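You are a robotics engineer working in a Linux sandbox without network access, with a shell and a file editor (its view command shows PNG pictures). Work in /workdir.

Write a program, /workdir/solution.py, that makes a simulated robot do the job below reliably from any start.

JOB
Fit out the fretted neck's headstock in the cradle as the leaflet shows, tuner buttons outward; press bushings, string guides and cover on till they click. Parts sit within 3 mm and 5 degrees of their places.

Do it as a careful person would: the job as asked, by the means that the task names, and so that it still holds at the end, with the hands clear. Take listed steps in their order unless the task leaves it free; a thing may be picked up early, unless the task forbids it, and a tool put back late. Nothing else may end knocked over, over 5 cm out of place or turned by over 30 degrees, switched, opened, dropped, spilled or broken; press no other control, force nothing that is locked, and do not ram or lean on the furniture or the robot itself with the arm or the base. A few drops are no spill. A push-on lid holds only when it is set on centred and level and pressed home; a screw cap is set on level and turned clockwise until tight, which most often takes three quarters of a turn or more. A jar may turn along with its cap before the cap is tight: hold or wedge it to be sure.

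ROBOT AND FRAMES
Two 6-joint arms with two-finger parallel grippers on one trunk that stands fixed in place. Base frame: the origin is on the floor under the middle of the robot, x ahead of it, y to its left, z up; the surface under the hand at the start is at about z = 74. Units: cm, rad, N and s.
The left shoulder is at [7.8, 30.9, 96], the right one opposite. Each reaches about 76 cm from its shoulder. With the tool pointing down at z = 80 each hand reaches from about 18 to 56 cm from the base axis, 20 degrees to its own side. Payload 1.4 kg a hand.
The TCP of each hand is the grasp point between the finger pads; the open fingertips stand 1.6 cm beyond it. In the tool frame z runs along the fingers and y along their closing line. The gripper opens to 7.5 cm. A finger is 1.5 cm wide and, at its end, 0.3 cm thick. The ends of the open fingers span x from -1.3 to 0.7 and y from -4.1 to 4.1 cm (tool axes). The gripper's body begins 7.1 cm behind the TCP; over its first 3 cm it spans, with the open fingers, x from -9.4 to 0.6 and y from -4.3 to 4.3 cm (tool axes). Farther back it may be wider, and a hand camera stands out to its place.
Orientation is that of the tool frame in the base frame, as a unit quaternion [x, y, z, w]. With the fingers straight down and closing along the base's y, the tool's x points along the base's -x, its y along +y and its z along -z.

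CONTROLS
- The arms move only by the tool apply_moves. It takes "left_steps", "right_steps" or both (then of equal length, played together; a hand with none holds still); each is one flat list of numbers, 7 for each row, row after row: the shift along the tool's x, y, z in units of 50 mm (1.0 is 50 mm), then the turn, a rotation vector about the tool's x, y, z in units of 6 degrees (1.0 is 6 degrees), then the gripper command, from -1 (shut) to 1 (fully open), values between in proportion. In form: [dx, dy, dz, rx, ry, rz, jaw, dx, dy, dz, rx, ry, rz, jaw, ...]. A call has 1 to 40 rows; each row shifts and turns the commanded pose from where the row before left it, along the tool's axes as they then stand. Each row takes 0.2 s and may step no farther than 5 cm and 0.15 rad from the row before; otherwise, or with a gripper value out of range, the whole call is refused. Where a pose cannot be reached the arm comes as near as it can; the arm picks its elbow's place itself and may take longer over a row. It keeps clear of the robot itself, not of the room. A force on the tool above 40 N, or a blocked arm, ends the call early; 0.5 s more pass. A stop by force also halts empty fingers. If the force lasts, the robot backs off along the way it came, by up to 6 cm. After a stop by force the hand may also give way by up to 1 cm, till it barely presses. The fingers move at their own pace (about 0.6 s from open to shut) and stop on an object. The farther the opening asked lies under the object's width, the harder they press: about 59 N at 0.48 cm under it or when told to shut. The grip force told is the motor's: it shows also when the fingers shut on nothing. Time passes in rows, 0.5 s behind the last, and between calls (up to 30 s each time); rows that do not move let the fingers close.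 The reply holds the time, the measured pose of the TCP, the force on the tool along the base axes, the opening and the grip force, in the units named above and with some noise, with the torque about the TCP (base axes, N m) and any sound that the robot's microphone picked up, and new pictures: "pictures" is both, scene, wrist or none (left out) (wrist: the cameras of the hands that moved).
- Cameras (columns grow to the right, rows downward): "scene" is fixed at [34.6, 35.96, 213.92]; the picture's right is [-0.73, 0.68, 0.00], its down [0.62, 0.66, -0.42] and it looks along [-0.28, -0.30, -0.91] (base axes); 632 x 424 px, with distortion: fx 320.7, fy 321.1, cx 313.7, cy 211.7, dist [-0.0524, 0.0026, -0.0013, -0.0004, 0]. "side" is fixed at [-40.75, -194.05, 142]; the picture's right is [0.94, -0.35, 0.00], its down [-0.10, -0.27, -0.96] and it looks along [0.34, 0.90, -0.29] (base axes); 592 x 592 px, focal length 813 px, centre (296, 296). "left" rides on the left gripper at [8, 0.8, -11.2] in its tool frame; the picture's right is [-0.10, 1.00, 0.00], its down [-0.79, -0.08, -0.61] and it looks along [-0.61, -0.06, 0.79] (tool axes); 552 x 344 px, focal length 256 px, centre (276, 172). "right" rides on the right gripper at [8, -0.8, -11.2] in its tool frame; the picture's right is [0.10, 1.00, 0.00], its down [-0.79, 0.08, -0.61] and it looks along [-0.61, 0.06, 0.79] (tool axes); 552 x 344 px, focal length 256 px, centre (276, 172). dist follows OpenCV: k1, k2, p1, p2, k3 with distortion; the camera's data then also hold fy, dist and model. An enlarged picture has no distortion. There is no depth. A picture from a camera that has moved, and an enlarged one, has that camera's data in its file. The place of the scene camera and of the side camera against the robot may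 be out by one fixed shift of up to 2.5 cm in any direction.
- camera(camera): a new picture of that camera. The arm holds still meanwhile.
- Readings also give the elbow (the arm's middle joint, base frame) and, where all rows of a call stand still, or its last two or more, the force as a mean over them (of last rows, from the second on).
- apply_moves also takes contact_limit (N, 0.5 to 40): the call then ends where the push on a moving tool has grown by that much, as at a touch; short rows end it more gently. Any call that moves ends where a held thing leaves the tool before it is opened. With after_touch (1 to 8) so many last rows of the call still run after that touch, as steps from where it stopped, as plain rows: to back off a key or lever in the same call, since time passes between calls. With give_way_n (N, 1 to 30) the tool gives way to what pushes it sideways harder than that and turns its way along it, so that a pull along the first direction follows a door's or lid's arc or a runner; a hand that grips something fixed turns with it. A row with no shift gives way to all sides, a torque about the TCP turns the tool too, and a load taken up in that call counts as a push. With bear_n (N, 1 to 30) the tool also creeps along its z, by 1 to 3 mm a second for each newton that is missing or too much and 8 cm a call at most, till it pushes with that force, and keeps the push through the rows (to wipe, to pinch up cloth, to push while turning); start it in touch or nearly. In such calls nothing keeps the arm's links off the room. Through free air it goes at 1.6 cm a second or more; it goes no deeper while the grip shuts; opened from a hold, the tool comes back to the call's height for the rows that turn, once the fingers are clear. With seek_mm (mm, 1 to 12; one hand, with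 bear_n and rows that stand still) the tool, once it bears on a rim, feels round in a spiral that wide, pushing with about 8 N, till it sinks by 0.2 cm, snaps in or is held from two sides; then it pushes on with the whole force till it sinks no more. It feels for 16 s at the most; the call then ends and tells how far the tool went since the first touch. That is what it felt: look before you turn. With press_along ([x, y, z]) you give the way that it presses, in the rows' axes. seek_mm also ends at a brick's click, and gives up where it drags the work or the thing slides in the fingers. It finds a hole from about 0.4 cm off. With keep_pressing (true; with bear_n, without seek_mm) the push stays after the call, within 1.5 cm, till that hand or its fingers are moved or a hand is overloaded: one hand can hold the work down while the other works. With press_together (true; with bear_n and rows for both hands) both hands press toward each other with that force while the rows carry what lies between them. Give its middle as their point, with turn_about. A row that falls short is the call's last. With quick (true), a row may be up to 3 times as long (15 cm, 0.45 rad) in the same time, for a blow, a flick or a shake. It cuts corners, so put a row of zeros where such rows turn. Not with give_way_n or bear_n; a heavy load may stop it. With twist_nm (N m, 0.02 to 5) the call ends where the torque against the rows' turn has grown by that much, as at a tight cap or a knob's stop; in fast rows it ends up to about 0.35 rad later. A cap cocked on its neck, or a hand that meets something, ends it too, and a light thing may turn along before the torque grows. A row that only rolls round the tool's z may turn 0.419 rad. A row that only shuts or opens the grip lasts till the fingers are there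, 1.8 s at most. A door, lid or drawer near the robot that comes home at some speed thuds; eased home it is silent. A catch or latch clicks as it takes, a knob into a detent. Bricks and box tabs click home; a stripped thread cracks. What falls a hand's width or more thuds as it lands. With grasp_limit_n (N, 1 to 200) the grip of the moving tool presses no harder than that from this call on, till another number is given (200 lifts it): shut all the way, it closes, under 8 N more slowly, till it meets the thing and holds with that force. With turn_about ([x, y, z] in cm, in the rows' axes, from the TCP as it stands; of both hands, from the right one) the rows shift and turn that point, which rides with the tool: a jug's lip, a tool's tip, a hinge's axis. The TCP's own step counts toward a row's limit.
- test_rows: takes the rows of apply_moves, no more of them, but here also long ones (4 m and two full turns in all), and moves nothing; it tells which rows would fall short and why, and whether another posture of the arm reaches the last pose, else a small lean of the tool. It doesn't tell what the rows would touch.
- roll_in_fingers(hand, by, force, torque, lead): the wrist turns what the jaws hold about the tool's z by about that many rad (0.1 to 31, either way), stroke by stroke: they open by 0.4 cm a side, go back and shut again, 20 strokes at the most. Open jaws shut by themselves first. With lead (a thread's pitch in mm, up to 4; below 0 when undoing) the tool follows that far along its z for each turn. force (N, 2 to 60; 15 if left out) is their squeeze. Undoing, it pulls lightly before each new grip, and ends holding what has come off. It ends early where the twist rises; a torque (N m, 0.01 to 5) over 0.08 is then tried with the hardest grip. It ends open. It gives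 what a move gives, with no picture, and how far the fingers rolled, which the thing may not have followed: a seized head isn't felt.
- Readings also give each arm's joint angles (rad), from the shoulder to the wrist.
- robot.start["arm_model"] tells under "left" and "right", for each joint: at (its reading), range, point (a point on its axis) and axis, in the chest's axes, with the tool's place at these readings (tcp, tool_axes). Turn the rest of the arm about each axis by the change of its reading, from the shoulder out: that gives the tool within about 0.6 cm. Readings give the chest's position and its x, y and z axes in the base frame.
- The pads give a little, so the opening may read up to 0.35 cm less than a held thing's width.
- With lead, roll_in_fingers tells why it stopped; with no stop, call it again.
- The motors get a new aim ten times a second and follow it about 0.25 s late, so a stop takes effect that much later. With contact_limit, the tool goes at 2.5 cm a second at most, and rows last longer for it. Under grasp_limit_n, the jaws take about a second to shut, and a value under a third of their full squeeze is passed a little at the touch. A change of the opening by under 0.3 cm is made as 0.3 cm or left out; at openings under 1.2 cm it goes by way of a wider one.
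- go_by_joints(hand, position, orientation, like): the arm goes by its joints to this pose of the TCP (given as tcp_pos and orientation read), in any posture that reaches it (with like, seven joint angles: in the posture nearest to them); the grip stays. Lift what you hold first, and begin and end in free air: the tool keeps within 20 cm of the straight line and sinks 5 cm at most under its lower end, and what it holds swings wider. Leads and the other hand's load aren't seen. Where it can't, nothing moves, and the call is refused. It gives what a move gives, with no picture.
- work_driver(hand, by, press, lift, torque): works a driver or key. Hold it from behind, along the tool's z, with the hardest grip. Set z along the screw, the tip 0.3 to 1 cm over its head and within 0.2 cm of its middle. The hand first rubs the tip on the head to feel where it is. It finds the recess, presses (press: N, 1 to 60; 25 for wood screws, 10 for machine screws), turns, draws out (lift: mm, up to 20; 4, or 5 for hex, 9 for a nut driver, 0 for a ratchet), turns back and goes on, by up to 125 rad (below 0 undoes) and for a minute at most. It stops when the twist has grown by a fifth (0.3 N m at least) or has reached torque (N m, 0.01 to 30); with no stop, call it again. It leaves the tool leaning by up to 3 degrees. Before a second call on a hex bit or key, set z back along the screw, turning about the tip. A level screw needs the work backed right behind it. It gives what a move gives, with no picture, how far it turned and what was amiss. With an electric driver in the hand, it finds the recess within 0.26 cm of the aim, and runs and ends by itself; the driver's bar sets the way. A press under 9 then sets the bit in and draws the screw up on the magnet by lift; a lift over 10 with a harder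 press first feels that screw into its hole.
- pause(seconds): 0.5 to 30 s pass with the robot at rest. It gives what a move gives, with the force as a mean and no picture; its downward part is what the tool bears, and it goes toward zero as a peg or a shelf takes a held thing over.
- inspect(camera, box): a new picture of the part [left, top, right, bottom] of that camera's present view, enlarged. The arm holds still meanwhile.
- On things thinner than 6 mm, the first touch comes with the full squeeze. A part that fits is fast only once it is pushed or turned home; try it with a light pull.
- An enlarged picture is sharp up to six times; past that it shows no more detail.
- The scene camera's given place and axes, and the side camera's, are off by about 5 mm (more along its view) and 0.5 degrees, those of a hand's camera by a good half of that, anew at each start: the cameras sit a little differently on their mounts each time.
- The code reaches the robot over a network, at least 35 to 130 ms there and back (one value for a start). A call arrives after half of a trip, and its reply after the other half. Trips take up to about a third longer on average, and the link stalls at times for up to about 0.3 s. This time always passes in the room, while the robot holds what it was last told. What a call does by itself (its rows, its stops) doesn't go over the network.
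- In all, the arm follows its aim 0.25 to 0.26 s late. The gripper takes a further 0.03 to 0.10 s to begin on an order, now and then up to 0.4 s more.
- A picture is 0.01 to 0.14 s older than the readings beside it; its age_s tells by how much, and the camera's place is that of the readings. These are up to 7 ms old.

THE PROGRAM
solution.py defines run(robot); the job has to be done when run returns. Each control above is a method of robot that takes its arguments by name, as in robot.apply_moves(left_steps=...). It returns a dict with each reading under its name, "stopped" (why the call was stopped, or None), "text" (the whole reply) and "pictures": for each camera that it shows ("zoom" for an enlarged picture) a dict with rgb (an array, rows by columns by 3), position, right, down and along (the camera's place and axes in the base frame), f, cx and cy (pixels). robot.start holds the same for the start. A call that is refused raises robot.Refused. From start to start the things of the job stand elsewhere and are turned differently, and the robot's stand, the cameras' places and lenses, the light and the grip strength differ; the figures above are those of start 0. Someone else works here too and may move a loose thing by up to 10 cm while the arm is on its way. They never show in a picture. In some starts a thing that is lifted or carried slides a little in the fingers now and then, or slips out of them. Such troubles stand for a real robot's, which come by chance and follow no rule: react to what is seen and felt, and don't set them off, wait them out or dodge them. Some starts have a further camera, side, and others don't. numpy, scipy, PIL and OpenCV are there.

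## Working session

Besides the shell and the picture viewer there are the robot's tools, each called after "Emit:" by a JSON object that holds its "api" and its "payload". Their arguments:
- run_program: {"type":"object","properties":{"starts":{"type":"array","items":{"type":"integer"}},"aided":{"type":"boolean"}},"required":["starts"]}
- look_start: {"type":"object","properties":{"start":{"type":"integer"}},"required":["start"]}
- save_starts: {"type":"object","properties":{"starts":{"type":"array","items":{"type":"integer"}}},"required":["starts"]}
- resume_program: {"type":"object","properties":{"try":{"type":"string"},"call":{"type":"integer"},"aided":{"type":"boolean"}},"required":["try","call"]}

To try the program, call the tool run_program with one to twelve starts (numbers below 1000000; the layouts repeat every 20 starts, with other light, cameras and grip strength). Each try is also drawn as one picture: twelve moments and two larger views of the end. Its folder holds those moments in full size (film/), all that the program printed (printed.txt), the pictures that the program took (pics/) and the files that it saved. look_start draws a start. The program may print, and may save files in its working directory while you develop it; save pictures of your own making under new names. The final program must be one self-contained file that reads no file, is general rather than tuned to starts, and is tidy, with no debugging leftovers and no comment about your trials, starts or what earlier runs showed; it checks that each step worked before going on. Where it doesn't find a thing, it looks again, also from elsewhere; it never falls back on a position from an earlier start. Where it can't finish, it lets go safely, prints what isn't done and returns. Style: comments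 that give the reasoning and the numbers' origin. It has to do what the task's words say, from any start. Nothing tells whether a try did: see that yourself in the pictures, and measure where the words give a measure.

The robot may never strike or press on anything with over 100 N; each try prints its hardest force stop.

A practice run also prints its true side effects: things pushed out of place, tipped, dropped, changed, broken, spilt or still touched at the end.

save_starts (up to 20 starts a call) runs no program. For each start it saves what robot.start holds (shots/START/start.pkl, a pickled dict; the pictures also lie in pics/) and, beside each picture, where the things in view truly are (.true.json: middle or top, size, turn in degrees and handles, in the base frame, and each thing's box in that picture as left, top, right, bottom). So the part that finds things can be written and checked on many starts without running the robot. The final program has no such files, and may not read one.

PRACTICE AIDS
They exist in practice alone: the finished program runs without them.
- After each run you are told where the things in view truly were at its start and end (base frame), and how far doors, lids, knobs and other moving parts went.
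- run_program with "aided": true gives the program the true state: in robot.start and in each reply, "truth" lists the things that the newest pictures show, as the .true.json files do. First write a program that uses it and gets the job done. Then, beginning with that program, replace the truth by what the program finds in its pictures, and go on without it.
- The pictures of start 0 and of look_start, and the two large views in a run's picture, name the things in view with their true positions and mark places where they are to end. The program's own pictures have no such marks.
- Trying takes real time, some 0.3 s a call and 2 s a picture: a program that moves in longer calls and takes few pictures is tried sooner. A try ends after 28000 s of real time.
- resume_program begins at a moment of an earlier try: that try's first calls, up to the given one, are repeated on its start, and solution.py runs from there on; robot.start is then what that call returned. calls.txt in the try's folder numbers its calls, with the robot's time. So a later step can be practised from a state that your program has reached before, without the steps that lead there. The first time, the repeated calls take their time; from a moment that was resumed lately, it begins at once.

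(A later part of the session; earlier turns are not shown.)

```bash
cd /workdir && cat src/4_arm.py
```

```text
# ------------------------------------------------------------------------------------- arms

class Kinematics:
    """One arm's geometry, restated at a posture with the fingers straight down."""

    MOVING = [0, 1, 3, 4, 5, 6]                       # the third reading belongs to no joint
    NEUTRAL = np.array([0, 0, 90, 90, 90, 0]) * DEG

    def __init__(self, model, chest):
        take = lambda key: np.array(model[key], float)[self.MOVING]
        self.zero, self.limits, self.points = take('at'), take('range'), take('point') + chest
        self.axes = take('axis') / norm(take('axis'), axis=1)[:, None]
        self.tool = pose(rot(unrot(np.array(model['tool_axes'], float).T.copy())), np.add(model['tcp'], chest))
        self.tool, self.axes, self.points = self.chain(self.NEUTRAL)
        self.zero = self.NEUTRAL
        # The last two axes meet in the wrist point; links in the arm's plane are complex numbers.
        wrist = np.r_[self.points[5, :2], self.points[4, 2]]
        self.wrist = apply(inv(self.tool), wrist)
        plane = [complex(p[0] - self.points[0, 0], p[2]) for p in (*self.points[1:4], wrist)]
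        self.shoulder, self.links = plane[0], np.diff(plane)
        self.signs = np.sign([self.axes[0, 2], self.axes[4, 0], self.axes[5, 2]])

    def chain(self, q):
        """The tool's pose, and each joint's axis and a point on it."""
        R, p, axes, points = np.eye(3), np.zeros(3), [], []
        for axis, point, turned in zip(self.axes, self.points, q - self.zero):
            axes.append(R @ axis)
            points.append(R @ point + p)
            R = R @ rot(axis * turned)
            p = points[-1] - R @ point
        return pose(R, p) @ self.tool, np.array(axes), np.array(points)

    def forward(self, q):
        return self.chain(q)[0]

    def jacobian(self, q, point):
        """Shift of a point carried by the tool, and the tool's turn, for each joint."""
        _, axes, points = self.chain(q)
        return np.vstack([np.cross(axes, point - points).T, axes.T])

    def solve(self, poses):
        """Joints for many poses at once (elbow up), and how nearly each stretches the arm straight."""
        wrist = poses[:, :3, :3] @ self.wrist + poses[:, :3, 3]
        dx, dy = (wrist[:, :2] - self.points[0, :2]).T
        heading = np.arctan2(dy, dx)
        E = Rotation.from_rotvec(-heading[:, None] * UP).as_matrix() @ poses[:, :3, :3] @ self.tool[:3, :3].T
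        lean = np.arctan2(E[:, 0, 2], E[:, 2, 2])
        upper, fore, hand = self.links
        reach = np.hypot(dx, dy) + 1j * wrist[:, 2] - hand * np.exp(-1j * lean) - self.shoulder
        bend = (abs(upper) ** 2 + abs(reach) ** 2 - abs(fore) ** 2) / (2 * abs(upper) * abs(reach))
        elbow = abs(upper) * np.exp(1j * (np.angle(reach) + np.arccos(np.clip(bend, -1, 1))))
        first, second = np.angle(upper / elbow), np.angle(fore / (reach - elbow))
        turned = np.c_[self.signs[0] * heading, first, second - first, lean - second,
                       self.signs[1] * np.arcsin(np.clip(-E[:, 1, 2], -1, 1)),
                       self.signs[2] * np.arctan2(E[:, 1, 0], E[:, 1, 1])]
        return self.NEUTRAL + turned, abs(reach) / (abs(upper) + abs(fore))

    def refine(self, T, q):
        for _ in range(3):
            now = self.forward(q)
            J = self.jacobian(q, now[:3, 3])
            q = q + np.linalg.solve(J.T @ J + 1e-6 * np.eye(6), J.T @ difference(now, T))
        return q


class Arm:
    """Moves one soft arm, and knows where its hand truly is as well as the filter does."""

    OPEN = 7.5
    STIFFNESS = np.array([75, 75, 75, 20, 10, 10]) * 100.0        # N cm per rad, from pressing on a board
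    FRICTION = np.array([8, 26, 14, 16, 16, 14]) / 1000           # how far each joint trails its command
    HARDEST_PULSE = np.array([3, 2.2, 3, 3.2, 3.2, 3.2])          # in frictions; beyond this the shoulder leaps by a centimetre
    # The readings' errors, six numbers each: a joint's zero; its play, taken up against the friction;
    # its give under weight; its play, taken up by weight; a rest that changes as the joint turns;
    # then the twists of the camera on its mount and of the arm's foot.
    ZERO, DRAG, SAG, PLAY, REST, MOUNT, FOOT = (slice(i, i + 6) for i in range(0, 42, 6))
    USUAL = np.r_[np.zeros(6), np.array([-0.15, -0.1, -0.05, -0.05, -0.1, -0.05]) * DEG, np.zeros(30)]
    DOUBT = np.r_[np.array([0.8, 1.2, 1.2, 2.5, 2.5, 2.5,
                            0.1, 0.07, 0.07, 0.1, 0.1, 0.1,
                            0, 0.1, 0.15, 0.3, 0.5, 0.5,
                            0, 0, 0, 0.15, 0.2, 0.2,
                            0.08, 0.08, 0.1, 0.15, 0.2, 0.2]) * DEG,
                  [0.2, 0.2, 0.45], [0.35 * DEG] * 3, [0.12] * 3, [0.15 * DEG] * 3]
    # The turn over which a rest is lost.  No weight takes up the first joint's play, so it floats in it.
    MEMORY = np.array([0.008, 0.2, 0.2, 0.2, 0.1, 0.1])

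    def __init__(self, robot, side, belief):
        self.robot, self.side, self.belief = robot, side, belief
        start = robot.start
        self.kin = Kinematics(start['arm_model'][side], np.round(start['chest position']))
        self.foot = self.kin.points[0]
        self.errors, self.slot = self.USUAL.copy(), belief.add(self, np.diag(self.DOUBT ** 2))
        self.command = self.read_pose(start)
        self.aim = self.q = self.kin.refine(self.command, np.array(start[side + '_joint angles'])[self.kin.MOVING])
        picture = start['pictures'][side]
        self.mount = inv(self.command) @ self.camera_pose(picture)
        self.optics = np.array(picture['rgb'].shape[1::-1]), picture['f'], np.array([picture['cx'], picture['cy']])
        self.centre, self.band = np.zeros(6), self.FRICTION      # a joint stays put while its lag is within these
        self.pulse, self.skew = np.full((2, 6), 1.3), np.zeros(6)
        self.opening, self.held, self.clicks, self.lost = self.OPEN, None, 0, False
        self.read(start)

    def read_pose(self, reply):
        return pose(Rotation.from_quat(reply[self.side + '_orientation']).as_matrix(), reply[self.side + '_tcp_pos'])

    @staticmethod
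    def camera_pose(picture):
        return pose(rot(unrot(np.c_[picture['right'], picture['down'], picture['along']])), picture['position'])

    def read(self, reply):
        self.reply, self.fresh, self.width = reply, True, reply[self.side + '_width']
        # Joint angles come in ticks of 2 mrad, so they are bent to fit the TCP's pose, which is as
        # good as that in its turn and, at 0.1 mm, much finer in its place.
        q, told = np.array(reply[self.side + '_joint angles'])[self.kin.MOVING], self.read_pose(reply)
        weight = np.repeat([0.05, 1], 3)
        J = weight[:, None] * self.kin.jacobian(q, told[:3, 3])
        miss = weight * difference(self.kin.forward(q), told)
        self.arrive(q + np.linalg.solve(J.T @ J + np.eye(6), J.T @ miss) + self.skew, 0.02)

    def read_picture(self, picture):
        """A picture tells where its camera was; the readings are shifted to agree with that on average."""
        q = self.kin.refine(self.camera_pose(picture) @ inv(self.mount), self.q)
        self.skew += 0.3 * self.fresh * np.clip(q - self.q, -0.003, 0.003)
        self.fresh = False
        self.arrive(q)

    def arrive(self, q, jolt=0.0):
        """The unexplained rest of each joint's error is forgotten as the joint turns, or by a jolt."""
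        keep = np.ones(len(self.errors))
        keep[self.REST] = np.exp(-abs(q - self.q) / self.MEMORY - jolt)
        self.errors *= keep
        self.belief.fade(self.slot, keep, self.DOUBT)
        self.q = q
        self.correct(0)

    def correct(self, change):
        self.errors += change
        self.terms = self.error_terms(self.q, self.aim - self.q)
        self.true_q = self.q + (self.terms * self.errors[:30].reshape(5, 6)).sum(0)
        self.stand = at(*self.foot) @ twist(self.errors[self.FOOT]) @ at(*-self.foot)
        self.tool = self.stand @ self.kin.forward(self.true_q)
        self.lens = self.mount @ twist(self.errors[self.MOUNT])
        self.camera = self.tool @ self.lens

    def forget(self):
        self.belief.fade(self.slot, np.zeros(len(self.errors)), self.DOUBT)
        self.correct(self.USUAL - self.errors)

    def error_terms(self, q, lag):
        """What each kind of joint error is multiplied by.  Weights are rough: only their trend counts."""
        T, axes, points = self.kin.chain(q)
        masses = [(1, 15.0, points[1:3].mean(0)), (2, 10.0, points[2:4].mean(0)), (3, 4.5, points[3:5].mean(0)),
                  (4, 4.0, points[5]), (5, 7.0, apply(T, [-4, 0, -11]))]
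        torque = np.zeros(6)
        for last, weight, centre in masses:
            torque[:last + 1] += np.einsum('ij,ij->i', axes, np.cross(centre - points, -weight * UP))[:last + 1] / 100
        return np.array([np.ones(6), np.tanh(2 * (lag - self.centre) / self.FRICTION),
                         torque - [0, 8, 4, 0, 0, 0], np.tanh(torque / 0.05), np.ones(6)])

    @property
    def pose(self):
        return self.tool

    def sensitivity(self, camera=False):
        """Twist of the tool (or the camera) in the base frame for each number in the filter."""
        J = np.zeros((6, len(self.belief.P)))
        own = J[:, self.slot]
        own[:, :30] = np.tile(self.kin.jacobian(self.true_q, np.zeros(3)), 5) * self.terms.ravel()
        own[:, self.FOOT] = adjoint(at(*self.foot))
        if camera:
            own[:, self.MOUNT] = adjoint(self.camera)
        return J

    def strain(self, poses, margin=0.1):
        """A cost for each tool pose that grows toward the arm's limits; infinite within the margin (rad)."""
        q, stretch = self.kin.solve(inv(self.stand) @ np.reshape(poses, (-1, 4, 4)))
        q = q - self.errors[self.ZERO]
        room = np.minimum(q - self.kin.limits[:, 0], self.kin.limits[:, 1] - q).min(1)
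        cost = 3 * np.clip(0.35 - room, 0, 1) + 15 * np.clip(stretch - 0.9, 0, 1) + 30 * np.clip(stretch - 0.955, 0, 1)
        cost += 0.5 * (q[:, 4] - np.pi / 2) ** 2 + 0.1 * q[:, 5] ** 2
        return np.where((room > margin) & (stretch < 0.99 - 0.15 * margin), cost, np.inf).reshape(np.shape(poses)[:-2])

    def joints_for(self, T):
        """The readings at which the hand is truly at this pose."""
        T = inv(self.stand) @ T
        q = self.kin.refine(T, self.kin.solve(T[None])[0][0])
        return q - (self.error_terms(q, self.centre) * self.errors[:30].reshape(5, 6)).sum(0)

    def rows(self, aims):
        """Rows that lead the commanded pose through these joint angles, within a row's limits."""
        rows, steps, command, last = [], [], self.command, self.aim
        for aim in aims:
            whole = untwist(inv(command) @ self.kin.forward(aim))
            count = 1 + int(max(norm(whole[:3]) / 4.2, norm(whole[3:]) / 0.125))
            for between in np.linspace(last, aim, count + 1)[1:]:
                T = self.kin.forward(between)
                x = untwist(inv(command) @ T)
                rows.append([*(x[:3] / 5), *(x[3:] / (6 * DEG)), 2 * self.opening / self.OPEN - 1])
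                steps.append((between, T))
                command = T
            last = aim
        return np.array(rows), steps

    def allows(self, aims):
        """Whether the robot finds these rows in reach and clear of itself."""
        rows = self.rows(aims)[0]
        if len(rows) > 40:
            return True
        return 'fall short' not in self.robot.test_rows(**{self.side + '_steps': rows.ravel().tolist()})['text']

    def rejoin(self):
        """Rows count from a commanded pose that is never told.  A move to where the hand already is makes it known again."""
        side, reply = self.side, self.reply
        self.command, self.centre, self.lost = self.read_pose(reply), np.zeros(6), True
        self.aim, self.pulse = self.kin.refine(self.command, self.q), np.minimum(self.pulse, 1.6)
        with contextlib.suppress(self.robot.Refused):
            self.read(self.robot.go_by_joints(hand=side, position=reply[side + '_tcp_pos'],
                                              orientation=reply[side + '_orientation'], like=reply[side + '_joint angles']))
            self.lost = False

    def send(self, aims):
        rows, steps = self.rows(aims)
        for i in range(0, len(rows), 40):
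            reply = self.robot.apply_moves(**{self.side + '_steps': rows[i:i + 40].ravel().tolist()}, pictures='none')
            self.aim, self.command = steps[i:i + 40][-1]
            self.clicks += len(re.findall('heard:.*(?:snap|click)', reply['text']))
            self.read(reply)
            if reply['stopped'] or 'out of reach' in reply['text']:
                self.rejoin()
                raise Halt(f"the {self.side} arm: {reply['stopped']}") if reply['stopped'] else Setback(f'the {self.side} arm fell short')

    def keeps_up(self):
        """Whether the joints are where they were sent, but for friction.  If not, the command starts anew from the readings."""
        if (abs(self.aim - self.q - self.bias(self.q) - self.centre) < 2 * self.FRICTION + 0.03).all():
            return True
        self.rejoin()
        return False

    def effort(self, q, force, point):
        """How far the command must lead each joint to push with this force at a point in the tool's frame."""
        return self.kin.jacobian(q, apply(self.kin.forward(q), point))[:3].T @ force / self.STIFFNESS

    def bias(self, q):
        """The lead that bears a held thing's weight."""
        if self.held is None or not self.held.kind.weight:
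            return np.zeros(6)
        return self.effort(q, self.held.kind.weight * UP, apply(self.held.T, self.held.kind.balance))

    def follow(self, path, pace=1.0, free=True):
        """Takes the joints along a path, easing in and out, each led by its friction.

        It ends with the command amid the friction band, so that nothing creeps on.  A move through free
        air also shows how large the friction is at present, and whether the robot's command has drifted."""
        if self.lost and free:
            self.rejoin()
        path = np.vstack([self.q, path])
        poses = [self.kin.forward(q) for q in path]
        moves = [untwist(inv(a) @ b) for a, b in zip(poses, poses[1:])]
        length = np.r_[0, np.cumsum([max(norm(x[:3]) / 4, norm(x[3:]) / 0.11, 1e-6) for x in moves])]
        count = int(1.6 * length[-1] / pace) + 4
        along = length[-1] * (1 - np.cos(np.pi * np.arange(1, count + 1) / count)) / 2
        stops = np.array([np.interp(along, length, joint) for joint in path.T]).T
        way, run, anchor, aims = np.zeros(6), np.zeros(6), self.q, []
        for i, q in enumerate(stops):
            coming = stops[min(i + 2, count - 1)] - anchor
            new = np.where(abs(coming) > 0.002, np.sign(coming), way)
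            run = np.where(new == way, run, 0) + abs(q - anchor) * (abs(coming) > 0.002)
            way, anchor = new, np.where(abs(coming) > 0.002, q, anchor)
            aims.append(q + self.bias(q) + self.centre + way * self.band)
        load = self.bias(path[-1])
        self.send(aims + [aims[-1], aims[-1], path[-1] + load + self.centre])
        if not self.keeps_up():
            raise Halt(f'something holds the {self.side} arm back')
        surplus = free * (aims[-1] - load - self.q - self.centre - way * self.band) * (run > 0.012)
        self.centre = self.centre + 0.25 * surplus
        if (abs(surplus) > 0.5 * self.FRICTION + 0.015).any() or (abs(self.centre) > 0.3 * self.FRICTION + 0.008).any():
            self.rejoin()
        else:
            self.band = np.clip(self.band + 0.25 * way * surplus, 0.6 * self.FRICTION, 1.7 * self.FRICTION)

    def straight(self, start, end):
        """Poses on a straight line, turning as the joints would, which keeps within their ranges."""
        x = untwist(inv(start) @ end)
        count = 2 + int(max(norm(x[:3]) / 2.5, norm(x[3:]) / 0.15))
        a, b = self.kin.solve(inv(self.stand) @ np.array([start, end]))[0]
        poses = [pose((self.stand @ self.kin.forward(q))[:3, :3], p)
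                 for q, p in zip(np.linspace(a, b, count), np.linspace(start[:3, 3], end[:3, 3], count))]
        return poses[1:-1] + [end]

    def move(self, T, pace=1.0, within=0.3, free=True):
        """Goes straight to a true pose, and makes up what the friction left over."""
        self.follow([self.joints_for(P) for P in self.straight(self.tool, T)], pace, free)
        for _ in range(3 if free else 0):
            miss = untwist(inv(T) @ self.tool)
            if norm(miss[:3]) + 5 * norm(miss[3:]) < within:
                break
            self.follow([self.joints_for(T)])
        if free and norm(self.tool[:3, 3] - T[:3, 3]) > within + 0.7:
            raise Halt(f'something is in the way of the {self.side} hand')

    def motion(self, points):
        """How points in the tool's frame move for each joint's turn (n x 3 x 6)."""
        return np.array([self.kin.jacobian(self.true_q, point)[:3] for point in apply(self.tool, points)])

    def correction(self, T, points):
        """Turns of the shoulder and the wrist that best bring these points to where they are with the tool at T."""
        J = self.motion(points).reshape(-1, 6) * [0, 1, 0, 1, 1, 1]
        miss = (apply(T, points) - apply(self.tool, points)).ravel()
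        return np.linalg.solve(J.T @ J + 0.1 * np.eye(6), J.T @ miss)

    def toward(self, T):
        return self.joints_for(T) - self.joints_for(self.tool)

    def creep(self, wanted, points, within):
        """Makes the small turns that wanted() gives, till the points are within that many cm.  Returns whether it moved.

        A joint that is led steadily jumps by some 6 mrad; a command that passes its friction for a single
        row moves it by less.  How far it must pass is learned for each joint and direction."""
        motion, start, learned = self.motion(points), self.q, self.pulse.copy()
        for count in range(8):
            left, before = wanted(), self.q
            if norm(motion @ left, axis=1).mean() < within * (0.7 if count else 1):
                return count > 0
            shares = norm(motion * left, axis=1).mean(0)
            active = shares >= min(0.5 * within, shares.max())
            each = (left > 0).astype(int), np.arange(6)
            rest = self.q + self.bias(self.q) + self.centre
            lead = np.minimum(self.pulse[each] * self.band + 1.5 * np.minimum(abs(left), 0.015), self.HARDEST_PULSE * self.band)
            self.send([rest + active * np.sign(left) * lead, rest])
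            if abs(self.q - start)[[0, 2]].max() > 0.012:         # idle joints give way: the hand touches something
                self.pulse = learned
                break
            done = (self.q - before) / np.where(active, left, 1)
            self.pulse[each] += active * np.select([done < 0.3, done < 0.6, done > 1.3], [0.15, 0.05, -0.2], 0)
            self.pulse = np.clip(self.pulse, 0.6, self.HARDEST_PULSE - 0.2)
        return True

    def push(self, change, force, point, wiggle=0.0):
        """Turns the joints by this much, bearing down with up to that force if something resists.

        If it still resists, the wrist can circle by a few mrad (wiggle) to find the way in."""
        goal = self.q + change
        moving = np.sign(change) * (abs(change) > 0.001)
        edge = self.bias(goal) + self.centre + moving * self.band
        lead = self.effort(goal, -force * UP, point)
        arrived = lambda: (goal - self.q) @ change < 0.2 * change @ change
        self.send(np.linspace(self.q, goal, 5)[[1, 2, 3, 4, 4]] + edge)
        for share in (0.3, 0.6, 1.0):
            if not arrived():
                self.send([goal + edge + share * lead] * 2)
        if wiggle and not arrived():
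            middle = np.where([0, 0, 0, 1, 1, 0], self.q + self.bias(goal) + self.centre + lead, self.aim)
            phases = np.arange(1, 29) * 2 * np.pi / 7
            self.send([middle + (self.band + wiggle * np.sin(a / 8)) * [0, 0, 0, np.cos(a), np.sin(a), 0] for a in phases] + [middle])
        self.relax()

    def bear(self, force, point):
        """Presses straight down for a moment with a point of the tool that rests on something.

        It eases off in the same call: between calls the robot may drop a hard push, and its command with it."""
        lead = self.effort(self.q, -force * UP, point)
        rest = self.q + self.centre
        ramp = np.linspace(rest, rest + lead + np.clip(lead, -self.FRICTION, self.FRICTION), 4)
        self.send(ramp[[1, 2, 3, 3, 3, 3, 2, 1]])
        self.arrive(self.q, jolt=0.3)

    def relax(self):
        """Brings the command back amid the friction band, where no joint is driven."""
        end = self.q + self.bias(self.q) + self.centre
        self.send(np.linspace(self.aim, end, 3 + int(abs(end - self.aim).max() / 0.06))[1:])
        self.keeps_up()

    def grip(self, opening):
        self.opening = float(np.clip(opening, 0, self.OPEN))
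        self.send([self.aim] * 3)

    def fingers(self, T=None, width=None):
        T, width = self.tool if T is None else T, self.width if width is None else width
        return [(FINGERS[side], T @ at(0, side * width / 2, 0)) for side in (-1, 1)]

    def as_read(self, T):
        """About where the robot itself takes the tool to be when it is truly at T."""
        return self.kin.forward(self.kin.solve((inv(self.stand) @ T)[None])[0][0] - self.errors[self.ZERO])

    def balls(self, T):
        """Centres and radii of balls that cover the arm, the hand and a long load when the tool is at T."""
        _, axes, points = self.kin.chain(self.kin.solve((inv(self.stand) @ T)[None])[0][0])
        arm = [points[2], *np.linspace(points[2], points[3], 5)[1:], points[4] + 1.5 * self.kin.signs[1] * axes[4], points[5]]
        hand = apply(T, [(-0.5, 0, -0.5), (-2, 0, -5), (-6.5, 0, -8), (-2, 0, -9), (2, 0, -12), (8, 0, -12)])
        load = apply(T @ self.held.T, self.held.kind.spine) if self.held else np.zeros((0, 3))
        return np.vstack([arm, hand, load]), np.r_[5, 4, 4, 4, 4.2, 4.2, 4, 2.5 + self.width / 3, 5, 5.5, 5.5, 2.5, 3, [4.5] * len(load)]
```

```bash
cd /workdir && cat src/5_scene.py
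```

```text
# ------------------------------------------------------------------- what is known of the bench

class Belief:
    """The joint covariance of everything that is estimated; each member keeps its own mean."""

    def __init__(self):
        self.P, self.members = np.zeros((0, 0)), []

    def add(self, member, covariance):
        slot = slice(len(self.P), len(self.P) + len(covariance))
        self.P = np.pad(self.P, (0, len(covariance)))
        self.P[slot, slot] = covariance
        self.members.append(member)
        return slot

    def remove(self, member):
        start, stop = member.slot.start, member.slot.stop
        self.P = np.delete(np.delete(self.P, member.slot, 0), member.slot, 1)
        self.members.remove(member)
        for other in self.members:
            if other.slot.start >= stop:
                other.slot = slice(other.slot.start + start - stop, other.slot.stop + start - stop)

    def fade(self, slot, keep, sigma):
        self.P[slot] *= keep[:, None]
        self.P[:, slot] *= keep
        self.P[slot, slot] += np.diag((1 - keep ** 2) * sigma ** 2)

    def fuse(self, state, information, pull):
        """Iterated Kalman update.  state() gives the measurement's offset and its sensitivity."""
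        done = np.zeros(len(self.P))
        for _ in range(3):
            offset, A = state()
            gain = self.P @ A.T @ np.linalg.inv(np.eye(6) + information @ A @ self.P @ A.T)
            change = gain @ (information @ (offset + A @ done) + pull) - done
            for member in self.members:
                member.correct(change[member.slot])
            done += change
            if abs(A @ change).max() < 0.02:
                break
        self.P -= gain @ information @ A @ self.P
        self.P = (self.P + self.P.T) / 2


class Kind:
    """A sort of thing: its shape, point of balance and weight, how it can lie, and where fingers can take it.

    tilts: the turns (degrees about x and y) that lay it on a flat top, commonest first.
    turns: its symmetry about z; 0 if it is round.  support: the share of its edges that a picture must show.
    proof: the share that tells it from its empty seat, whose edges run much the same way."""

    def __init__(self, name, shape, balance=(0, 0, 0), tilts=(), holds=(), turns=1, weight=0.0, support=0.35, proof=0.45):
        self.name, self.shape, self.balance, self.weight = name, shape, np.array(balance, float), weight
        self.holds, self.turns, self.support, self.proof = holds, turns, support, proof
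        self.rests = [self.set_down(rot(np.r_[tilt, 0] * DEG)) for tilt in tilts]
        low, high = shape.corners[:, 0].min(), shape.corners[:, 0].max()
        self.spine = np.outer(np.linspace(low + 2, high - 2, int((high - low) / 5)), X) + UP        # none for a small part

    def set_down(self, R):
        """The pose with these axes that stands on z = 0, with the point of balance over the origin."""
        return pose(R, np.r_[-(R @ self.balance)[:2], -(self.shape.corners @ R[2]).min()])


class Hold:
    """Where the pads meet a part: closing along an axis in its frame, or (axis None) any way across its z.

    depth: how far the fingertips reach below the point.  rounded: the axis about which the part is
    round there, so that the pads don't square it up.  rough: it may turn any way as they shut."""

    def __init__(self, point, axis, width, depth, cost=0.0, rounded=(0, 0, 0), rough=False):
        self.point, self.axis, self.width, self.depth, self.cost = np.array(point, float), axis, width, depth, cost
        self.rounded, self.rough = UP if axis is None else np.array(rounded), rough


TUNER = Kind('machine head', tuner_shape(), (0, 0.45, 0.8), [(0, 0), (0, 90), (0, -90), (90, 0), (-138, 0)], proof=0.4,
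             holds=[Hold(2.9 * UP, None, 0.6, 0.7), Hold(0.65 * UP, X, 2.0, 0.35, cost=1.0)])
BUSHING = Kind('bushing', bushing_shape(), (0, 0, 0.82), [(0, 0), (0, 69), (0, 90), (0, 180)], turns=0,
               holds=[Hold(0.9 * UP, None, 1.5, 0.38), Hold(0.6 * UP, UP, 1.2, 0.35, cost=2.0)])
# A guide mirrors what is round it, so that much of its outline never shows.
GUIDE = Kind('string guide', guide_shape(), (0, 0, 1.24), [(0, 90), (0, 69), (0, 180)], turns=0, support=0.22, proof=0.38,
             holds=[Hold(1.3 * UP, None, 1.2, 0.35), Hold(0.86 * UP, UP, 1.7, 0.35, cost=2.0)])
COVER = Kind('cover', cover_shape(), (0, 0, 0.8), [(0, 0), (180, 0), (90, 0)], turns=2, proof=0.55,
             holds=[Hold(0.92 * UP, Y, 1.9, 0.33), Hold(0.92 * UP, X, 3.4, 0.22, cost=0.5, rounded=UP),
                    Hold(0.6 * UP, UP, 1.2, 0.35, cost=1.0)])
NUT = Kind('nut', nut_shape(), (0, 0, 0.57), [(0, 0), (0, 90), (0, 180)], turns=2, proof=0.55,
           holds=[Hold(0.85 * UP, X, 0.6, 0.25), Hold(0.85 * UP, Y, 4.3, 0.25, cost=1.0), Hold(0.57 * UP, UP, 1.15, 0.2, cost=0.5)])
PARTS = [TUNER, BUSHING, GUIDE, COVER, NUT]
CRADLE, BLOCK = Kind('cradle', cradle_shape()), Kind('block', block_shape())
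# A hand that leans outward on the neck's round back reaches farther, and keeps its wrist off the sill.
NECK = Kind('neck', neck_shape(), (-26.3, 0, 1.4), weight=4.0,
            holds=[Hold((-26.3, 0, 2), rot(-15 * DEG * X) @ Y, 4.8, 0.95, rounded=X),
                   Hold((-26.3, 0, 2), Y, 4.75, 1.35, cost=4.5, rounded=X)])


def scatter(T, middle, sigmas):
    """Covariance of a thing's twist, from sigmas along and about the axes of the frame that T is given in."""
    A = adjoint(pose(T[:3, :3].T, middle))
    return (A * np.square(sigmas)) @ A.T


def doubt(T, middle, sideways, height, tilt, turn):
    return scatter(T, middle, [sideways, sideways, height, tilt, tilt, turn])


class Thing:
    """A thing on the bench, in a hand or fitted to another thing; T is in its holder's frame, if it has one."""

    def __init__(self, belief, kind, T, covariance):
        self.belief, self.kind, self.shape = belief, kind, kind.shape
        self.slot = belief.add(self, covariance)
        self.hold = None
        self.put(T, covariance)

    def put(self, T, covariance, holder=None):
        self.T, self.holder = T, holder
        self.belief.P[self.slot] = self.belief.P[:, self.slot] = 0
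        self.loosen(covariance)

    def loosen(self, covariance):
        if not self.kind.turns:                       # spin about a round thing's axis means nothing
            covariance = covariance * np.outer(*[np.arange(6) < 5] * 2)
        self.belief.P[self.slot, self.slot] += covariance

    def correct(self, change):
        self.T = self.T @ twist(change)

    @property
    def pose(self):
        return self.holder.pose @ self.T if self.holder else self.T

    @property
    def place(self):
        return apply(self.pose, self.kind.balance)

    def sensitivity(self):
        J = self.holder.sensitivity() if self.holder else np.zeros((6, len(self.belief.P)))
        J[:, self.slot] = adjoint(self.pose)
        return J


class Fingers:
    """A hand's two fingers, as something to be measured in a picture."""

    def __init__(self, arm):
        self.holder, self.sensitivity = arm, arm.sensitivity
        pair = arm.fingers(np.eye(4))
        self.shape = Shape([Solid(apply(T, s.corners)) for shape, T in pair for s in shape.solids],
                           [apply(T, shape.corners[shape.creases]) for shape, T in pair])
        self.kind = Kind('fingers', self.shape)

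    @property
    def pose(self):
        return self.holder.tool


class Scene:
    """The arms, the things found so far, and the means to look at them and to move among them."""

    def __init__(self, robot):
        self.robot, self.belief = robot, Belief()
        self.arms = [Arm(robot, side, self.belief) for side in ('left', 'right')]
        self.cradle = self.block = self.neck = None
        self.berth = None                             # where the neck last lay on the bench
        self.errand = None                            # the arm that last set out to do something, and where to
        self.parts = []

    @property
    def things(self):
        return [t for t in (self.cradle, self.block, self.neck) if t] + self.parts

    def other(self, arm):
        return self.arms[arm is self.arms[0]]

    @property
    def free_arms(self):
        return [arm for arm in self.arms if not arm.held]

    def add(self, kind, T, covariance):
        self.parts.append(Thing(self.belief, kind, T, covariance))
        return self.parts[-1]

    def lose(self, thing):
        """A small part that is not where it was is forgotten; the neck will be sought near its last place."""
        thing.put(thing.pose, np.zeros((6, 6)))
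        if thing is not self.neck:
            self.parts.remove(thing)
            self.belief.remove(thing)

    def forget(self):
        """Drops all that was found and learned, since a false find spoils the rest."""
        for thing in self.things:
            self.belief.remove(thing)
        self.cradle = self.block = self.neck = None
        self.parts = []
        for arm in self.arms:
            arm.forget()

    def floor(self, point):
        """Height of the top that a loose part at this place lies on."""
        height = BENCH_Z
        for thing in filter(None, (self.cradle, self.block, self.neck)):
            x, y, _ = apply(inv(thing.pose), point)
            if thing.kind is BLOCK and abs(x) < BLOCK_HALF_X and abs(y) < BLOCK_HALF_Y:
                height = max(height, BENCH_Z + BLOCK_TOP)
            if thing.kind is CRADLE and -BOARD_LENGTH < x - BOARD_END < 0 and abs(y) < BOARD_HALF:
                height = max(height, BENCH_Z + (PLATE_TOP if PLATE_BACK < x < PLATE_FRONT else BOARD_TOP))
            if thing.kind is NECK and thing.holder not in self.arms and thing.shape.solids[0].distance(np.array([[x, y, 0.5]]))[0] < 0:
                height = max(height, thing.pose[2, 3] + HEAD_TOP)
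        return height

    # --- looking

    def picture(self, arm, point, radius):
        """An enlarged picture that shows at least this radius round the point."""
        size, f, centre = arm.optics
        seen = apply(inv(arm.camera), point)
        half = size / 2 * np.clip(2 * radius * f / max(seen[2], 1) / size[1], 1 / 6, 1)
        middle = np.clip(seen[:2] / max(seen[2], 1) * f + centre, half, size - half)
        if half[0] > 0.48 * size[0]:
            picture = self.robot.camera(camera=arm.side)['pictures'][arm.side]
        else:
            picture = self.robot.inspect(camera=arm.side, box=np.r_[middle - half, middle + half].tolist())['pictures']['zoom']
        arm.read_picture(picture)
        view = View(picture)
        view.arm = arm
        return view

    def screens(self, view, thing=None):
        """What may stand between the camera and a thing."""
        back, found = inv(view.arm.camera), [(TRUNK, np.eye(4), 0.0)]
        for other in self.things:
            if other is not thing:
                found.append((other.shape, other.pose, 0.02 if other in self.parts else -0.04))
        for arm in self.arms:
            if not (isinstance(thing, Fingers) and thing.holder is arm):
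                near = arm is view.arm or arm is getattr(thing, 'holder', None)
                found += [(shape, T, 0.05 if near else 0.15) for shape, T in arm.fingers()]
            found.append((GRIPPER if arm is view.arm else HAND_BODY, arm.tool, 0.0))
        kept = []
        for shape, T, margin in found:
            middle = apply(back @ T, shape.middle)
            beside = abs(view.project(middle) - view.size / 2) - view.size / 2
            if middle[2] < 2 * shape.radius or beside.max() < 2 * shape.radius * view.f / middle[2]:
                kept.append((shape, back @ T, margin))
        return kept

    def relation(self, view, thing):
        """A thing's pose in the camera's frame, and how its twist there depends on the filter's numbers."""
        A = adjoint(inv(thing.pose)) @ (thing.sensitivity() - view.arm.sensitivity(camera=True))
        return inv(view.arm.camera) @ thing.pose, A

    def fit(self, view, thing):
        T, A = self.relation(view, thing)
        return Fit(view, thing.shape, T, A @ self.belief.P @ A.T, self.screens(view, thing))

    def shown(self, view, shape, T, skip=None):
        """The share of a shape that lies within the picture with nothing before it."""
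        points = apply(inv(view.arm.camera) @ T, shape.skin[::3])
        seen = view.inside(view.project(points))
        for other, P, margin in self.screens(view, skip):
            back = inv(P)
            for solid in other.solids:
                seen &= ~solid.hides(apply(back, points), back[:3, 3], min(margin, 0) - 0.1)
        return seen.mean()

    def accept(self, view, thing, fit):
        def state():
            T, A = self.relation(view, thing)
            return untwist(inv(T) @ fit.T), A
        slack = fit.slack
        # A hand's camera sees its load alike each time, so that errors in distance would never average out.
        if thing is view.arm.held and fit.ray @ (fit.covariance - 2 * slack) @ fit.ray < 0:
            slack = slack + 4 * np.outer(fit.ray, fit.ray)
        soften = np.linalg.inv(np.eye(6) + fit.information @ slack)
        self.belief.fuse(state, soften @ fit.information, soften @ fit.pull)

    def support(self, views, thing):
        """The share of a thing's edges that these pictures show."""
        fits = [self.fit(view, thing) for view in views]
        return sum(fit.support * fit.count for fit in fits) / max(sum(fit.count for fit in fits), 30)

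    def measure(self, view, thing):
        """Updates the filter from a thing's edges.  None if it is out of view, else whether it was there."""
        fit, held = self.fit(view, thing), thing.holder in self.arms
        if fit.count < (12 if held else 20):
            return None
        if fit.support < thing.kind.support * (0.8 if held else 1) or fit.surprise > 6:       # the fingers shade their load
            return False
        self.accept(view, thing, fit)
        return True

    # --- keeping clear

    def apart(self, arm, T):
        """Room to the other arm, beyond the 1.3 cm or so that the robot insists on."""
        (centres, radii), (others, other_radii) = arm.balls(T), self.other(arm).balls(self.other(arm).tool)
        return (norm(centres[:, None] - others, axis=2) - radii[:, None] - other_radii).min() - 1.3

    def room(self, arm, T, width, skip=(), limit=1.2, planning=False):
        """Least room round the hand at T, negative in a collision.  Plans leave out its load and the other arm."""
        centres, radii = arm.balls(T)
        bodies = arm.fingers(T, width) + [(HAND_BODY, T)]
        spare = 0.0 if planning else 0.7              # the trunk's and the room's own allowances serve on the way
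        if not planning:
            limit = min(limit, self.apart(arm, T))
            bodies += [(arm.held.shape, T @ arm.held.T)] if arm.held else []
        shy = apply(arm.as_read(T), SHY_POINTS)
        limit = min(limit, *((norm(shy - np.clip(shy, *core), axis=1) - SHY_GAPS).min() + spare for core in TRUNK_CORES))
        obstacles = [(t.shape, t.pose) for t in self.things if t.holder is not arm and t not in skip]
        if self.cradle:
            local = apply(inv(self.cradle.T), centres[:7])
            limit = min(limit, *((solid.distance(local) - radii[:7] + 0.5 + spare).min() for solid in ROOM.solids))
            limit = min(gap(shape, P, ROOM, self.cradle.T, limit - spare) + spare for shape, P in bodies)
        for shape, P in bodies:
            limit = min(limit, apply(P, shape.corners)[:, 2].min() - BENCH_Z + 0.15)
            for obstacle in obstacles:
                if limit < -0.5:
                    return limit
                limit = gap(shape, P, *obstacle, limit)
        return limit

    def ways(self, arm, start, goal):
        """Lists of stops between two poses: straight, over the top, round a corner, or drawn in toward the shoulder."""
        def exits(P):
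            inward = at(*-6 * unit((P[:3, 3] - arm.foot) * [1, 1, 0]))
            return [[raised(P, up)] + [inward @ raised(P, up)] * drawn for up, drawn in ((3, 1), (8, 0), (7, 1), (3, 0), (0, 1), (0, 0))]
        yield []
        tops = [[raised(P, max(start[2, 3], goal[2, 3]) + over - P[2, 3]) for P in (start, goal)] for over in (0, 1.5, 3.5, 7, 13)]
        yield from tops
        for (a, b), axis in itertools.product(tops[1:3], (X, Y)):
            yield [a, pose(b[:3, :3], b[:3, 3] + axis * (a - b)[:3, 3]), b]
        for between in ([], [self.ready(arm)]):
            for out, back in itertools.product(exits(start), exits(goal)):
                yield out + between + back[::-1]

    def route(self, arm, goal, leeway):
        """Legs (lists of poses) that bring the hand to the goal with this much room round it, or None."""
        if self.apart(arm, goal) < 1.5:
            return None
        ends, known = [(P[:2, 3], min(0.5, self.room(arm, P, arm.width)) - 0.1) for P in (arm.tool, goal)], {}

        def clear(P):                                 # less will do only right by a tight end
            return self.room(arm, P, arm.width) >= min(leeway, *(room + 0.5 * norm(P[:2, 3] - end) for end, room in ends))

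        def leg(a, b):
            key = a.tobytes() + b.tobytes()
            if key not in known:
                poses = arm.straight(a, b)
                known[key] = np.isfinite(arm.strain(poses, margin=0.01)).all() and all(map(clear, poses)) and poses
            return known[key]
        refusals = 0
        for stops in self.ways(arm, arm.tool, goal):
            stops = [arm.tool, *stops, goal]
            pairs = [(a, b) for a, b in zip(stops, stops[1:]) if abs(a - b).max() > 0.01]
            if refusals < 6 and all(leg(a, b) for a, b in pairs):
                legs = [leg(a, b) for a, b in pairs]
                if not legs or arm.allows([arm.joints_for(P) for P in sum(legs, [])[::-2][::-1]]):
                    return legs
                refusals += 1
        return None

    def ready(self, arm, outward=0.0):
        """A pose high in front of the shoulder, swung away from the other arm by that angle."""
        heading = outward * np.sign(arm.foot[1])
        return pose(tool_axes(heading, 10 * DEG), np.r_[arm.foot[:2], 97] + 27 * np.array([np.cos(heading), np.sin(heading), 0]))

    def park(self, arm):
        """Swings an empty arm out to its own side, away from the work, if it can."""
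        goal = self.ready(arm, 40 * DEG)
        if not arm.held and norm(arm.tool[:3, 3] - goal[:3, 3]) > 5:
            self.reach(arm, goal)

    def travel(self, arm, goal, within=0.6):
        self.errand = arm, goal
        if not self.reach(arm, goal):
            self.park(self.other(arm))
            if not (self.reach(arm, goal) or self.reach(arm, goal, 0.7)):
                raise Setback(f'no clear way for the {arm.side} arm')
        if norm(arm.tool[:3, 3] - goal[:3, 3]) > within:
            arm.move(goal, within=within)

    def reach(self, arm, goal, leeway=1.2):
        """Goes to the goal by a clear route.  False if there is none, or if the robot would not go all the way."""
        legs = self.route(arm, goal, leeway)
        pace = 1.0 if arm.held is None else 0.3 if arm.held is self.neck else 0.7
        with contextlib.suppress(Setback):
            for leg in legs or []:
                arm.follow([arm.joints_for(P) for P in leg], pace)
            return legs is not None
        return False

    def viewpoints(self, arm, point, distances, pitches=range(-25, 56, 10), yaws=range(-80, 81, 16)):
        """Tool poses from which the point shows above the fingers, and what each costs the arm."""
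        sight = arm.lens[:3, :3] @ unit(np.array([0, -0.42, 1]))
        heading = bearing(point - arm.foot)
        axes = [tool_axes(heading + y * DEG, p * DEG) for y in yaws for p in pitches]
        poses = np.array([pose(R, point - R @ (arm.lens[:3, 3] + d * sight)) for R in axes for d in distances])
        blind = TRUNK.solids[0].hides((poses @ arm.lens)[:, :3, 3], point, 1.0)
        return poses, arm.strain(poses) + np.where(blind | (poses[:, 2, 3] < BENCH_Z + 7), np.inf, 0)

    def go_best(self, choices, make_way=True):
        """Goes to the cheapest of (arm, poses, costs) that is clear and can be reached; returns that arm."""
        ranked = sorted(((c, i, j) for i, (_, _, costs) in enumerate(choices) for j, c in enumerate(costs) if np.isfinite(c)))
        for attempt in range(2):
            tried = 0
            for _, i, j in ranked[:150]:
                arm, goal = choices[i][0], choices[i][1][j]
                # The other hand may yet go up or down by 3 cm.
                if tried < 4 and self.apart(arm, goal) > 3 and self.room(arm, goal, arm.width) > 1.1:
                    tried += 1
                    if self.reach(arm, goal):
                        return arm
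            for arm, _, _ in choices:
                if attempt == 0 and make_way:
                    self.park(self.other(arm))
        raise Setback('no place to look from')

    def face(self, point, arms, distance=28.0, slope=30 * DEG, heading=None, make_way=True):
        """Brings a camera to about that distance, angle off the vertical and heading from the point.  Returns its arm."""
        choices = []
        for arm in arms:
            poses, costs = self.viewpoints(arm, point, distance * np.array([0.85, 1, 1.2, 1.45]))
            rays = point - (poses @ arm.lens)[:, :3, 3]
            costs = costs + 4 * abs(np.arccos(-rays[:, 2] / norm(rays, axis=1)) - slope)
            costs += 2 * abs(np.log(norm(rays, axis=1) / distance)) + 0.01 * norm(poses[:, :3, 3] - arm.tool[:3, 3], axis=1)
            if heading is not None:
                costs += 1 - np.cos(bearing(rays.T) - heading)
            choices.append((arm, poses, costs))
        return self.go_best(choices, make_way)

    def look_at(self, point, radius, *how, **options):
        return self.picture(self.face(point, *how, **options), point, radius)

    def in_sight(self, arm, point):
        """Whether a point shows well within a hand's picture, above its fingers."""
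        x, y, z = apply(inv(arm.camera), point)
        return 12 < z < 50 and abs(x) < 0.8 * z and -0.55 * z < y < -0.05 * z

    def watching(self, arm, point, radius):
        """A picture of the point, from where the hand is if that will do."""
        if self.in_sight(arm, point):
            return self.picture(arm, point, radius)
        return self.look_at(point, radius, [arm], 32, 40 * DEG, make_way=False)
```

```bash
cd /workdir && cat src/7_survey.py; cat dev/pl.sh dev/lg.sh; grep -n "fell short" runs/024_start110/log.txt | head -3; wc -l runs/024_start110/log.txt
```

```text
def lying(T, sideways, turn):
    """Covariance of a large thing that lies flat on the bench."""
    return doubt(T, np.zeros(3), sideways, 0.03, 0.05 * DEG, turn)


class Survey:
    """Finds the cradle, the neck and the small parts, and finds them again when they have moved."""

    # A third to a half of what a true part of each kind explains at the least.
    LEAST_WORTH = {TUNER: 7.0, BUSHING: 2.5, GUIDE: 0.3, COVER: 4.5, NUT: 4.5}

    def __init__(self, scene):
        self.scene, self.rounds = scene, 0
        self.outlooks = collections.deque([(35, 22), (25, 0), (45, 30), (15, 15), (45, 10), (25, 35)])   # degrees inward and up

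    # --- large things

    def locate(self, view, kind, middle, reach, yaws, height=BENCH_Z):
        """The fit of a large thing, sought by the edges round its origin in a square of the bench; or None."""
        back, found = inv(view.arm.camera), []
        screens = [screen for screen in self.scene.screens(view) if screen[0] is not kind.shape]
        steps = np.linspace(-reach, reach, 2 + int(reach / 3))
        for place in np.stack(np.meshgrid(steps, steps), -1).reshape(-1, 2) + middle[:2]:
            for yaw in yaws:
                T = back @ at(*place, height, yaw)
                origin = view.project(T[:3, 3])
                if not view.inside(origin):
                    continue
                points, normals = view.edges(kind.shape, T, screens)
                near = norm(points, axis=1) < 12
                if near.sum() > 40:
                    cells = int(4 * view.f / T[2, 3] / 2)
                    score = view.votes(view.edge_maps(2), normals[near], view.project(apply(T, points[near])), cells, 2)
                    found.append((score.max() / np.sqrt(near.sum()), at(*on_level(view, origin + peak(score, 2), height), yaw)))
        best = (0.55, None)
        for _, P in sorted(found, key=lambda entry: -entry[0])[:5]:
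            fit = Fit(view, kind.shape, back @ P, doubt(P, np.zeros(3), 0.6, 0.8, 3 * DEG, 3 * DEG), screens)
            whole = view.inside(view.project(apply(fit.T, ring(5, 1.5, sides=8)))).all()
            if fit.count > 80 and whole and fit.core > 0.5 and fit.support > best[0]:
                best = (fit.support, fit)
        return best[1]

    def enter(self, view, kind, fit, thing=None):
        """Takes a large thing into the filter: flat on the bench, unless it is found again clearly otherwise."""
        T = view.arm.camera @ fit.T
        if thing and (T[2, 3] > BENCH_Z + 0.8 or angle(T[:3, 2], UP) > 3 * DEG):
            thing.put(T, doubt(T, np.zeros(3), 5, 3, 10 * DEG, 10 * DEG))
        else:
            T = at(*on_level(view, view.project(fit.T[:3, 3]), BENCH_Z), bearing(T[:, 0]))
            thing = thing or Thing(self.scene.belief, kind, T, np.zeros((6, 6)))
            thing.put(T, lying(T, 5, 10 * DEG))
        self.scene.accept(view, thing, fit)
        return thing

    def find_fixtures(self):
        """Looks from high above, close to the shoulders, where nothing stands in the way."""
        scene = self.scene
        scene.forget()
        for arm in scene.arms:
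            scene.travel(arm, raised(scene.ready(arm), 3), within=2)
            for opening in (arm.OPEN, 1.2):
                arm.grip(opening)
                scene.measure(scene.picture(arm, arm.tool[:3, 3], 2.5 + opening / 2.5), Fingers(arm))
        for _ in range(len(self.outlooks)):
            inward, pitch = self.outlooks[0]
            self.outlooks.rotate(-1)
            for arm in scene.arms[::-1]:
                heading = -inward * DEG * np.sign(arm.foot[1])
                place = np.r_[arm.foot[:2], 101] + 24 * np.array([np.cos(heading), np.sin(heading), 0])
                scene.travel(arm, pose(tool_axes(heading, pitch * DEG), place), within=2)
                view = scene.picture(arm, apply(arm.camera, 30 * UP), 30)
                for thing in scene.things:
                    scene.measure(view, thing)
                # Both lie across the bench before the robot, the neck on the near side.
                if not scene.cradle and (fit := self.locate(view, CRADLE, (50, 2), 18, np.array([84, 90, 96]) * DEG)):
                    scene.cradle = self.enter(view, CRADLE, fit)
                if not scene.neck and (fit := self.locate(view, NECK, (36, -7), 20, np.arange(78, 103, 6) * DEG)):
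                    scene.neck = self.enter(view, NECK, fit)
            if scene.cradle and scene.neck:
                return
        raise Setback('the cradle and the neck were not both found')

    def seek(self, kind, T, thing=None):
        """Looks from several sides for a large thing that lies within some 10 cm of this pose; or None."""
        scene, yaws = self.scene, bearing(T[:, 0]) + np.arange(-24, 25, 6) * DEG
        for heading, slope in ((None, 25), (-50 * DEG, 35), (50 * DEG, 35)):
            view = scene.look_at(T[:3, 3], 18, scene.free_arms, 38, slope * DEG, heading)
            for other in (scene.cradle, scene.neck):
                if other is not thing and other.holder not in scene.arms:
                    scene.measure(view, other)
            for height in (0, 3, 6) if kind is NECK else [0]:           # on the bench, in the cradle, on the posts
                if fit := self.locate(view, kind, T[:3, 3], 11, yaws, BENCH_Z + height):
                    return self.enter(view, kind, fit, thing)
        return None

    def follow_up(self, thing):
        """Makes sure that a large loose thing is where it was, or else finds it again."""
        scene = self.scene
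        view = scene.look_at(thing.pose[:3, 3], 11, scene.free_arms, 32, 25 * DEG)
        scene.measure(view, scene.cradle)
        fit = scene.fit(view, thing)
        if fit.support > 0.6 and fit.core > 0.5 and fit.surprise < 5:
            scene.accept(view, thing, fit)
        elif self.seek(thing.kind, thing.pose, thing):
            for turn in (-50 * DEG, 50 * DEG):
                view = scene.look_at(thing.pose[:3, 3], 11, scene.free_arms, 32, 45 * DEG, turn)
                for other in (scene.cradle, thing):
                    scene.measure(view, other)

    def calibrate(self):
        """Each arm looks at the large things in several postures, which shows its errors."""
        scene, proofs = self.scene, 0
        for arm in scene.arms[::-1]:
            scene.park(scene.other(arm))
            for thing, slope, turn in ((scene.cradle, 35, 0), (scene.neck, 10, 0), (scene.neck, 50, 50),
                                       (scene.cradle, 50, -50), (scene.cradle, 45, 50)):
                point = thing.T[:3, 3] + UP
                with contextlib.suppress(Setback):
                    view = scene.look_at(point, 9, [arm], 30, slope * DEG, bearing(point - arm.foot) + turn * DEG)
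                    for other in scene.things:
                        scene.measure(view, other)
                    proofs += thing is scene.cradle and scene.fit(view, thing).core > 0.5
            if not proofs:
                raise Setback('the cradle is not where it seemed')
        scene.block = self.seek(BLOCK, scene.cradle.T @ at(BLOCK_X, BLOCK_Y, 0), scene.block)

    # --- small parts

    def take_in(self, view, point):
        """The part that a close picture shows at this point, entered in the filter; or None."""
        scene = self.scene
        for thing in scene.things:
            if norm(thing.place - point) < thing.shape.radius + 6:
                scene.measure(view, thing)
        found = Evidence(scene, view).identify(point)
        if not found:
            return None
        worth, kind, T, fit, level = found
        if worth < self.LEAST_WORTH[kind] or fit.support < 1.45 * kind.support or scene.shown(view, kind.shape, T) < 0.55:
            return None
        part = scene.add(kind, T, doubt(T, kind.balance, 2, *((0.04, 1.5 * DEG) if level else (0.3, 12 * DEG)), 30 * DEG))
        scene.accept(view, part, fit)
        return part

    def confirm(self, arm, part, closely=False):
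        """Measures a part between the fingers that are about to take it, and makes sure that it is still there."""
        scene, point = self.scene, part.place
        if part is scene.neck:                        # its sides look the same all along: the other hand checks the headstock
            views = [scene.watching(scene.other(arm), apply(part.pose, UP), 9), scene.picture(arm, point, 8)]
        else:
            views = [scene.picture(arm, point, 4.5 if closely else max(2.6, part.shape.radius + 0.5))]
        if closely:
            part.loosen(doubt(part.T, part.kind.balance, 0.15, 0.02, 0.3 * DEG, 2 * DEG / part.shape.radius))
        for view in views:
            for thing in [Fingers(view.arm)] + scene.things:
                if thing is not part and norm(apply(thing.pose, thing.shape.middle) - point) < thing.shape.radius + 6:
                    scene.measure(view, thing)
            there = scene.measure(view, part)
            if closely and part is not scene.neck:
                evidence = Evidence(scene, view, part)
                other = evidence.identify(point)
                there = there and not (other and other[0] > 1.15 * evidence.trial(part.kind, part.pose)[0] + 1)
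            if not there:
                scene.lose(part)
                raise Setback(f'the {part.kind.name} is not where it was', point)

    def sound(self, seat, part, views):
        """Tries a part at each height in its seat, and where it was last seen.  Takes the best fit and returns its support."""
        scene, left = self.scene, inv(seat.base.pose) @ part.pose
        rests = [raised(seat.T, height) for height in np.linspace(0, seat.travel, 2 + int(seat.travel / 0.3))]
        tries = [(T, 0.06, 1.5 * DEG, 0) for T in rests] + [(left, 0.1, 2 * DEG, 0), (left, 0.25, 10 * DEG, 0.06)]
        best = (-np.inf,)
        for T, sideways, tilt, handicap in tries[:1] if seat.clicked else tries:
            covariance = doubt(T, np.zeros(3), sideways, 0.12, *np.array([tilt, max(tilt, 3 * DEG)]) * min(1, 10 / part.shape.radius))
            part.put(T, covariance, seat.base)
            support = scene.support(views, part)
            if support - handicap > best[0]:
                best = (support - handicap, T, covariance)
        part.put(*best[1:], seat.base)
        if best[0] > part.kind.support:
            for view in views:
                scene.measure(view, part)
        return best[0]

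    def scan(self, view):
        """Forgets the loose parts that a picture does not bear out, and looks closely at all that it leaves unexplained."""
        scene = self.scene
        for thing in scene.things:
            loose = thing in scene.parts and thing.holder is None
            if scene.measure(view, thing) is False and loose and scene.shown(view, thing.shape, thing.pose, thing) > 0.7:
                scene.lose(thing)
        tried = []
        while len(tried) < 14:
            spots = [p for p in Evidence(scene, view).spots() if sum(norm(p - q) < 1.2 for q in tried) < 2]
            if not spots:
                return
            tried.append(spots[0])
            if not self.take_in(scene.picture(view.arm, spots[0], 4.5), spots[0]):
                tried.append(spots[0])

    def tiles(self):
        """Middles of patches that cover the open part of the bench, in a winding order."""
        xs, ys = np.linspace(BENCH_X[1] - 7, -15, 5), np.linspace(BENCH_Y[0] + 6, BENCH_Y[1] - 5, 3)
        grid = [(x, y, 0) for i, x in enumerate(xs) for y in ys[::(-1) ** i] if x > -8 or y > 0]
        return apply(self.scene.cradle.T, grid)

    def search(self, done):
        """Scans patch after patch until done() holds; each round looks from another side."""
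        scene = self.scene
        heading, slope = [(None, 22), (70 * DEG, 35), (-70 * DEG, 35), (None, 5)][self.rounds % 4]
        for point in self.tiles():
            if done():
                return True
            with contextlib.suppress(Setback):
                self.scan(scene.look_at(point, 8, scene.free_arms, 34, slope * DEG, heading))
        self.rounds += 1
        return done()
#!/bin/bash
# pl.sh folder p1 p2 [exclude]: log lines between two picture numbers
awk -v a=$2 -v b=$3 '{match($0,/ p[0-9]+ /); c=substr($0,RSTART+2,RLENGTH-3)+0; if (c>=a && c<=b) print}' /workdir/runs/$1/log.txt | grep -v "TEXT taken\|TEXT stops\|CHECKPOINT\|${4:-creep}" | sed 's/ sd \[[^]]*\]//; s/ cpu[0-9]*//; s/  */ /g; s/machine head/MH/g; s/\[ /[/g; s/string guide/G/g; s/tuner bushing/B/; s/ turn 0.0//; s/^\[c\([0-9]*\) p\([0-9]*\)\]/\1 p\2/' | cut -c1-150
#!/bin/bash
# lg.sh folder from-pattern [lines] [exclude-pattern]
awk -v p="$2" '$0 ~ p {f=1} f' /workdir/runs/$1/log.txt | grep -v "TEXT taken\|TEXT stops so far\|CHECKPOINT\|TEXT heard: snap" | grep -v "${4:-XXXX}" | sed 's/ sd \[[^]]*\]//; s/TRUTH.*//; s/ cpu[0-9]*//; s/  */ /g; s/\[c[0-9]* \(p[0-9]*\)\]/\1/; s/\[ /[/g; s/ turn 0.0//; s/machine head/MH/g' | cut -c1-150 | head -${3:-100}
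672:[c1207 p397 cpu80] SETBACK the right arm fell short
676:[c1211 p397 cpu80] SETBACK the right arm fell short
680:[c1215 p397 cpu80] SETBACK the right arm fell short
720 runs/024_start110/log.txt
```

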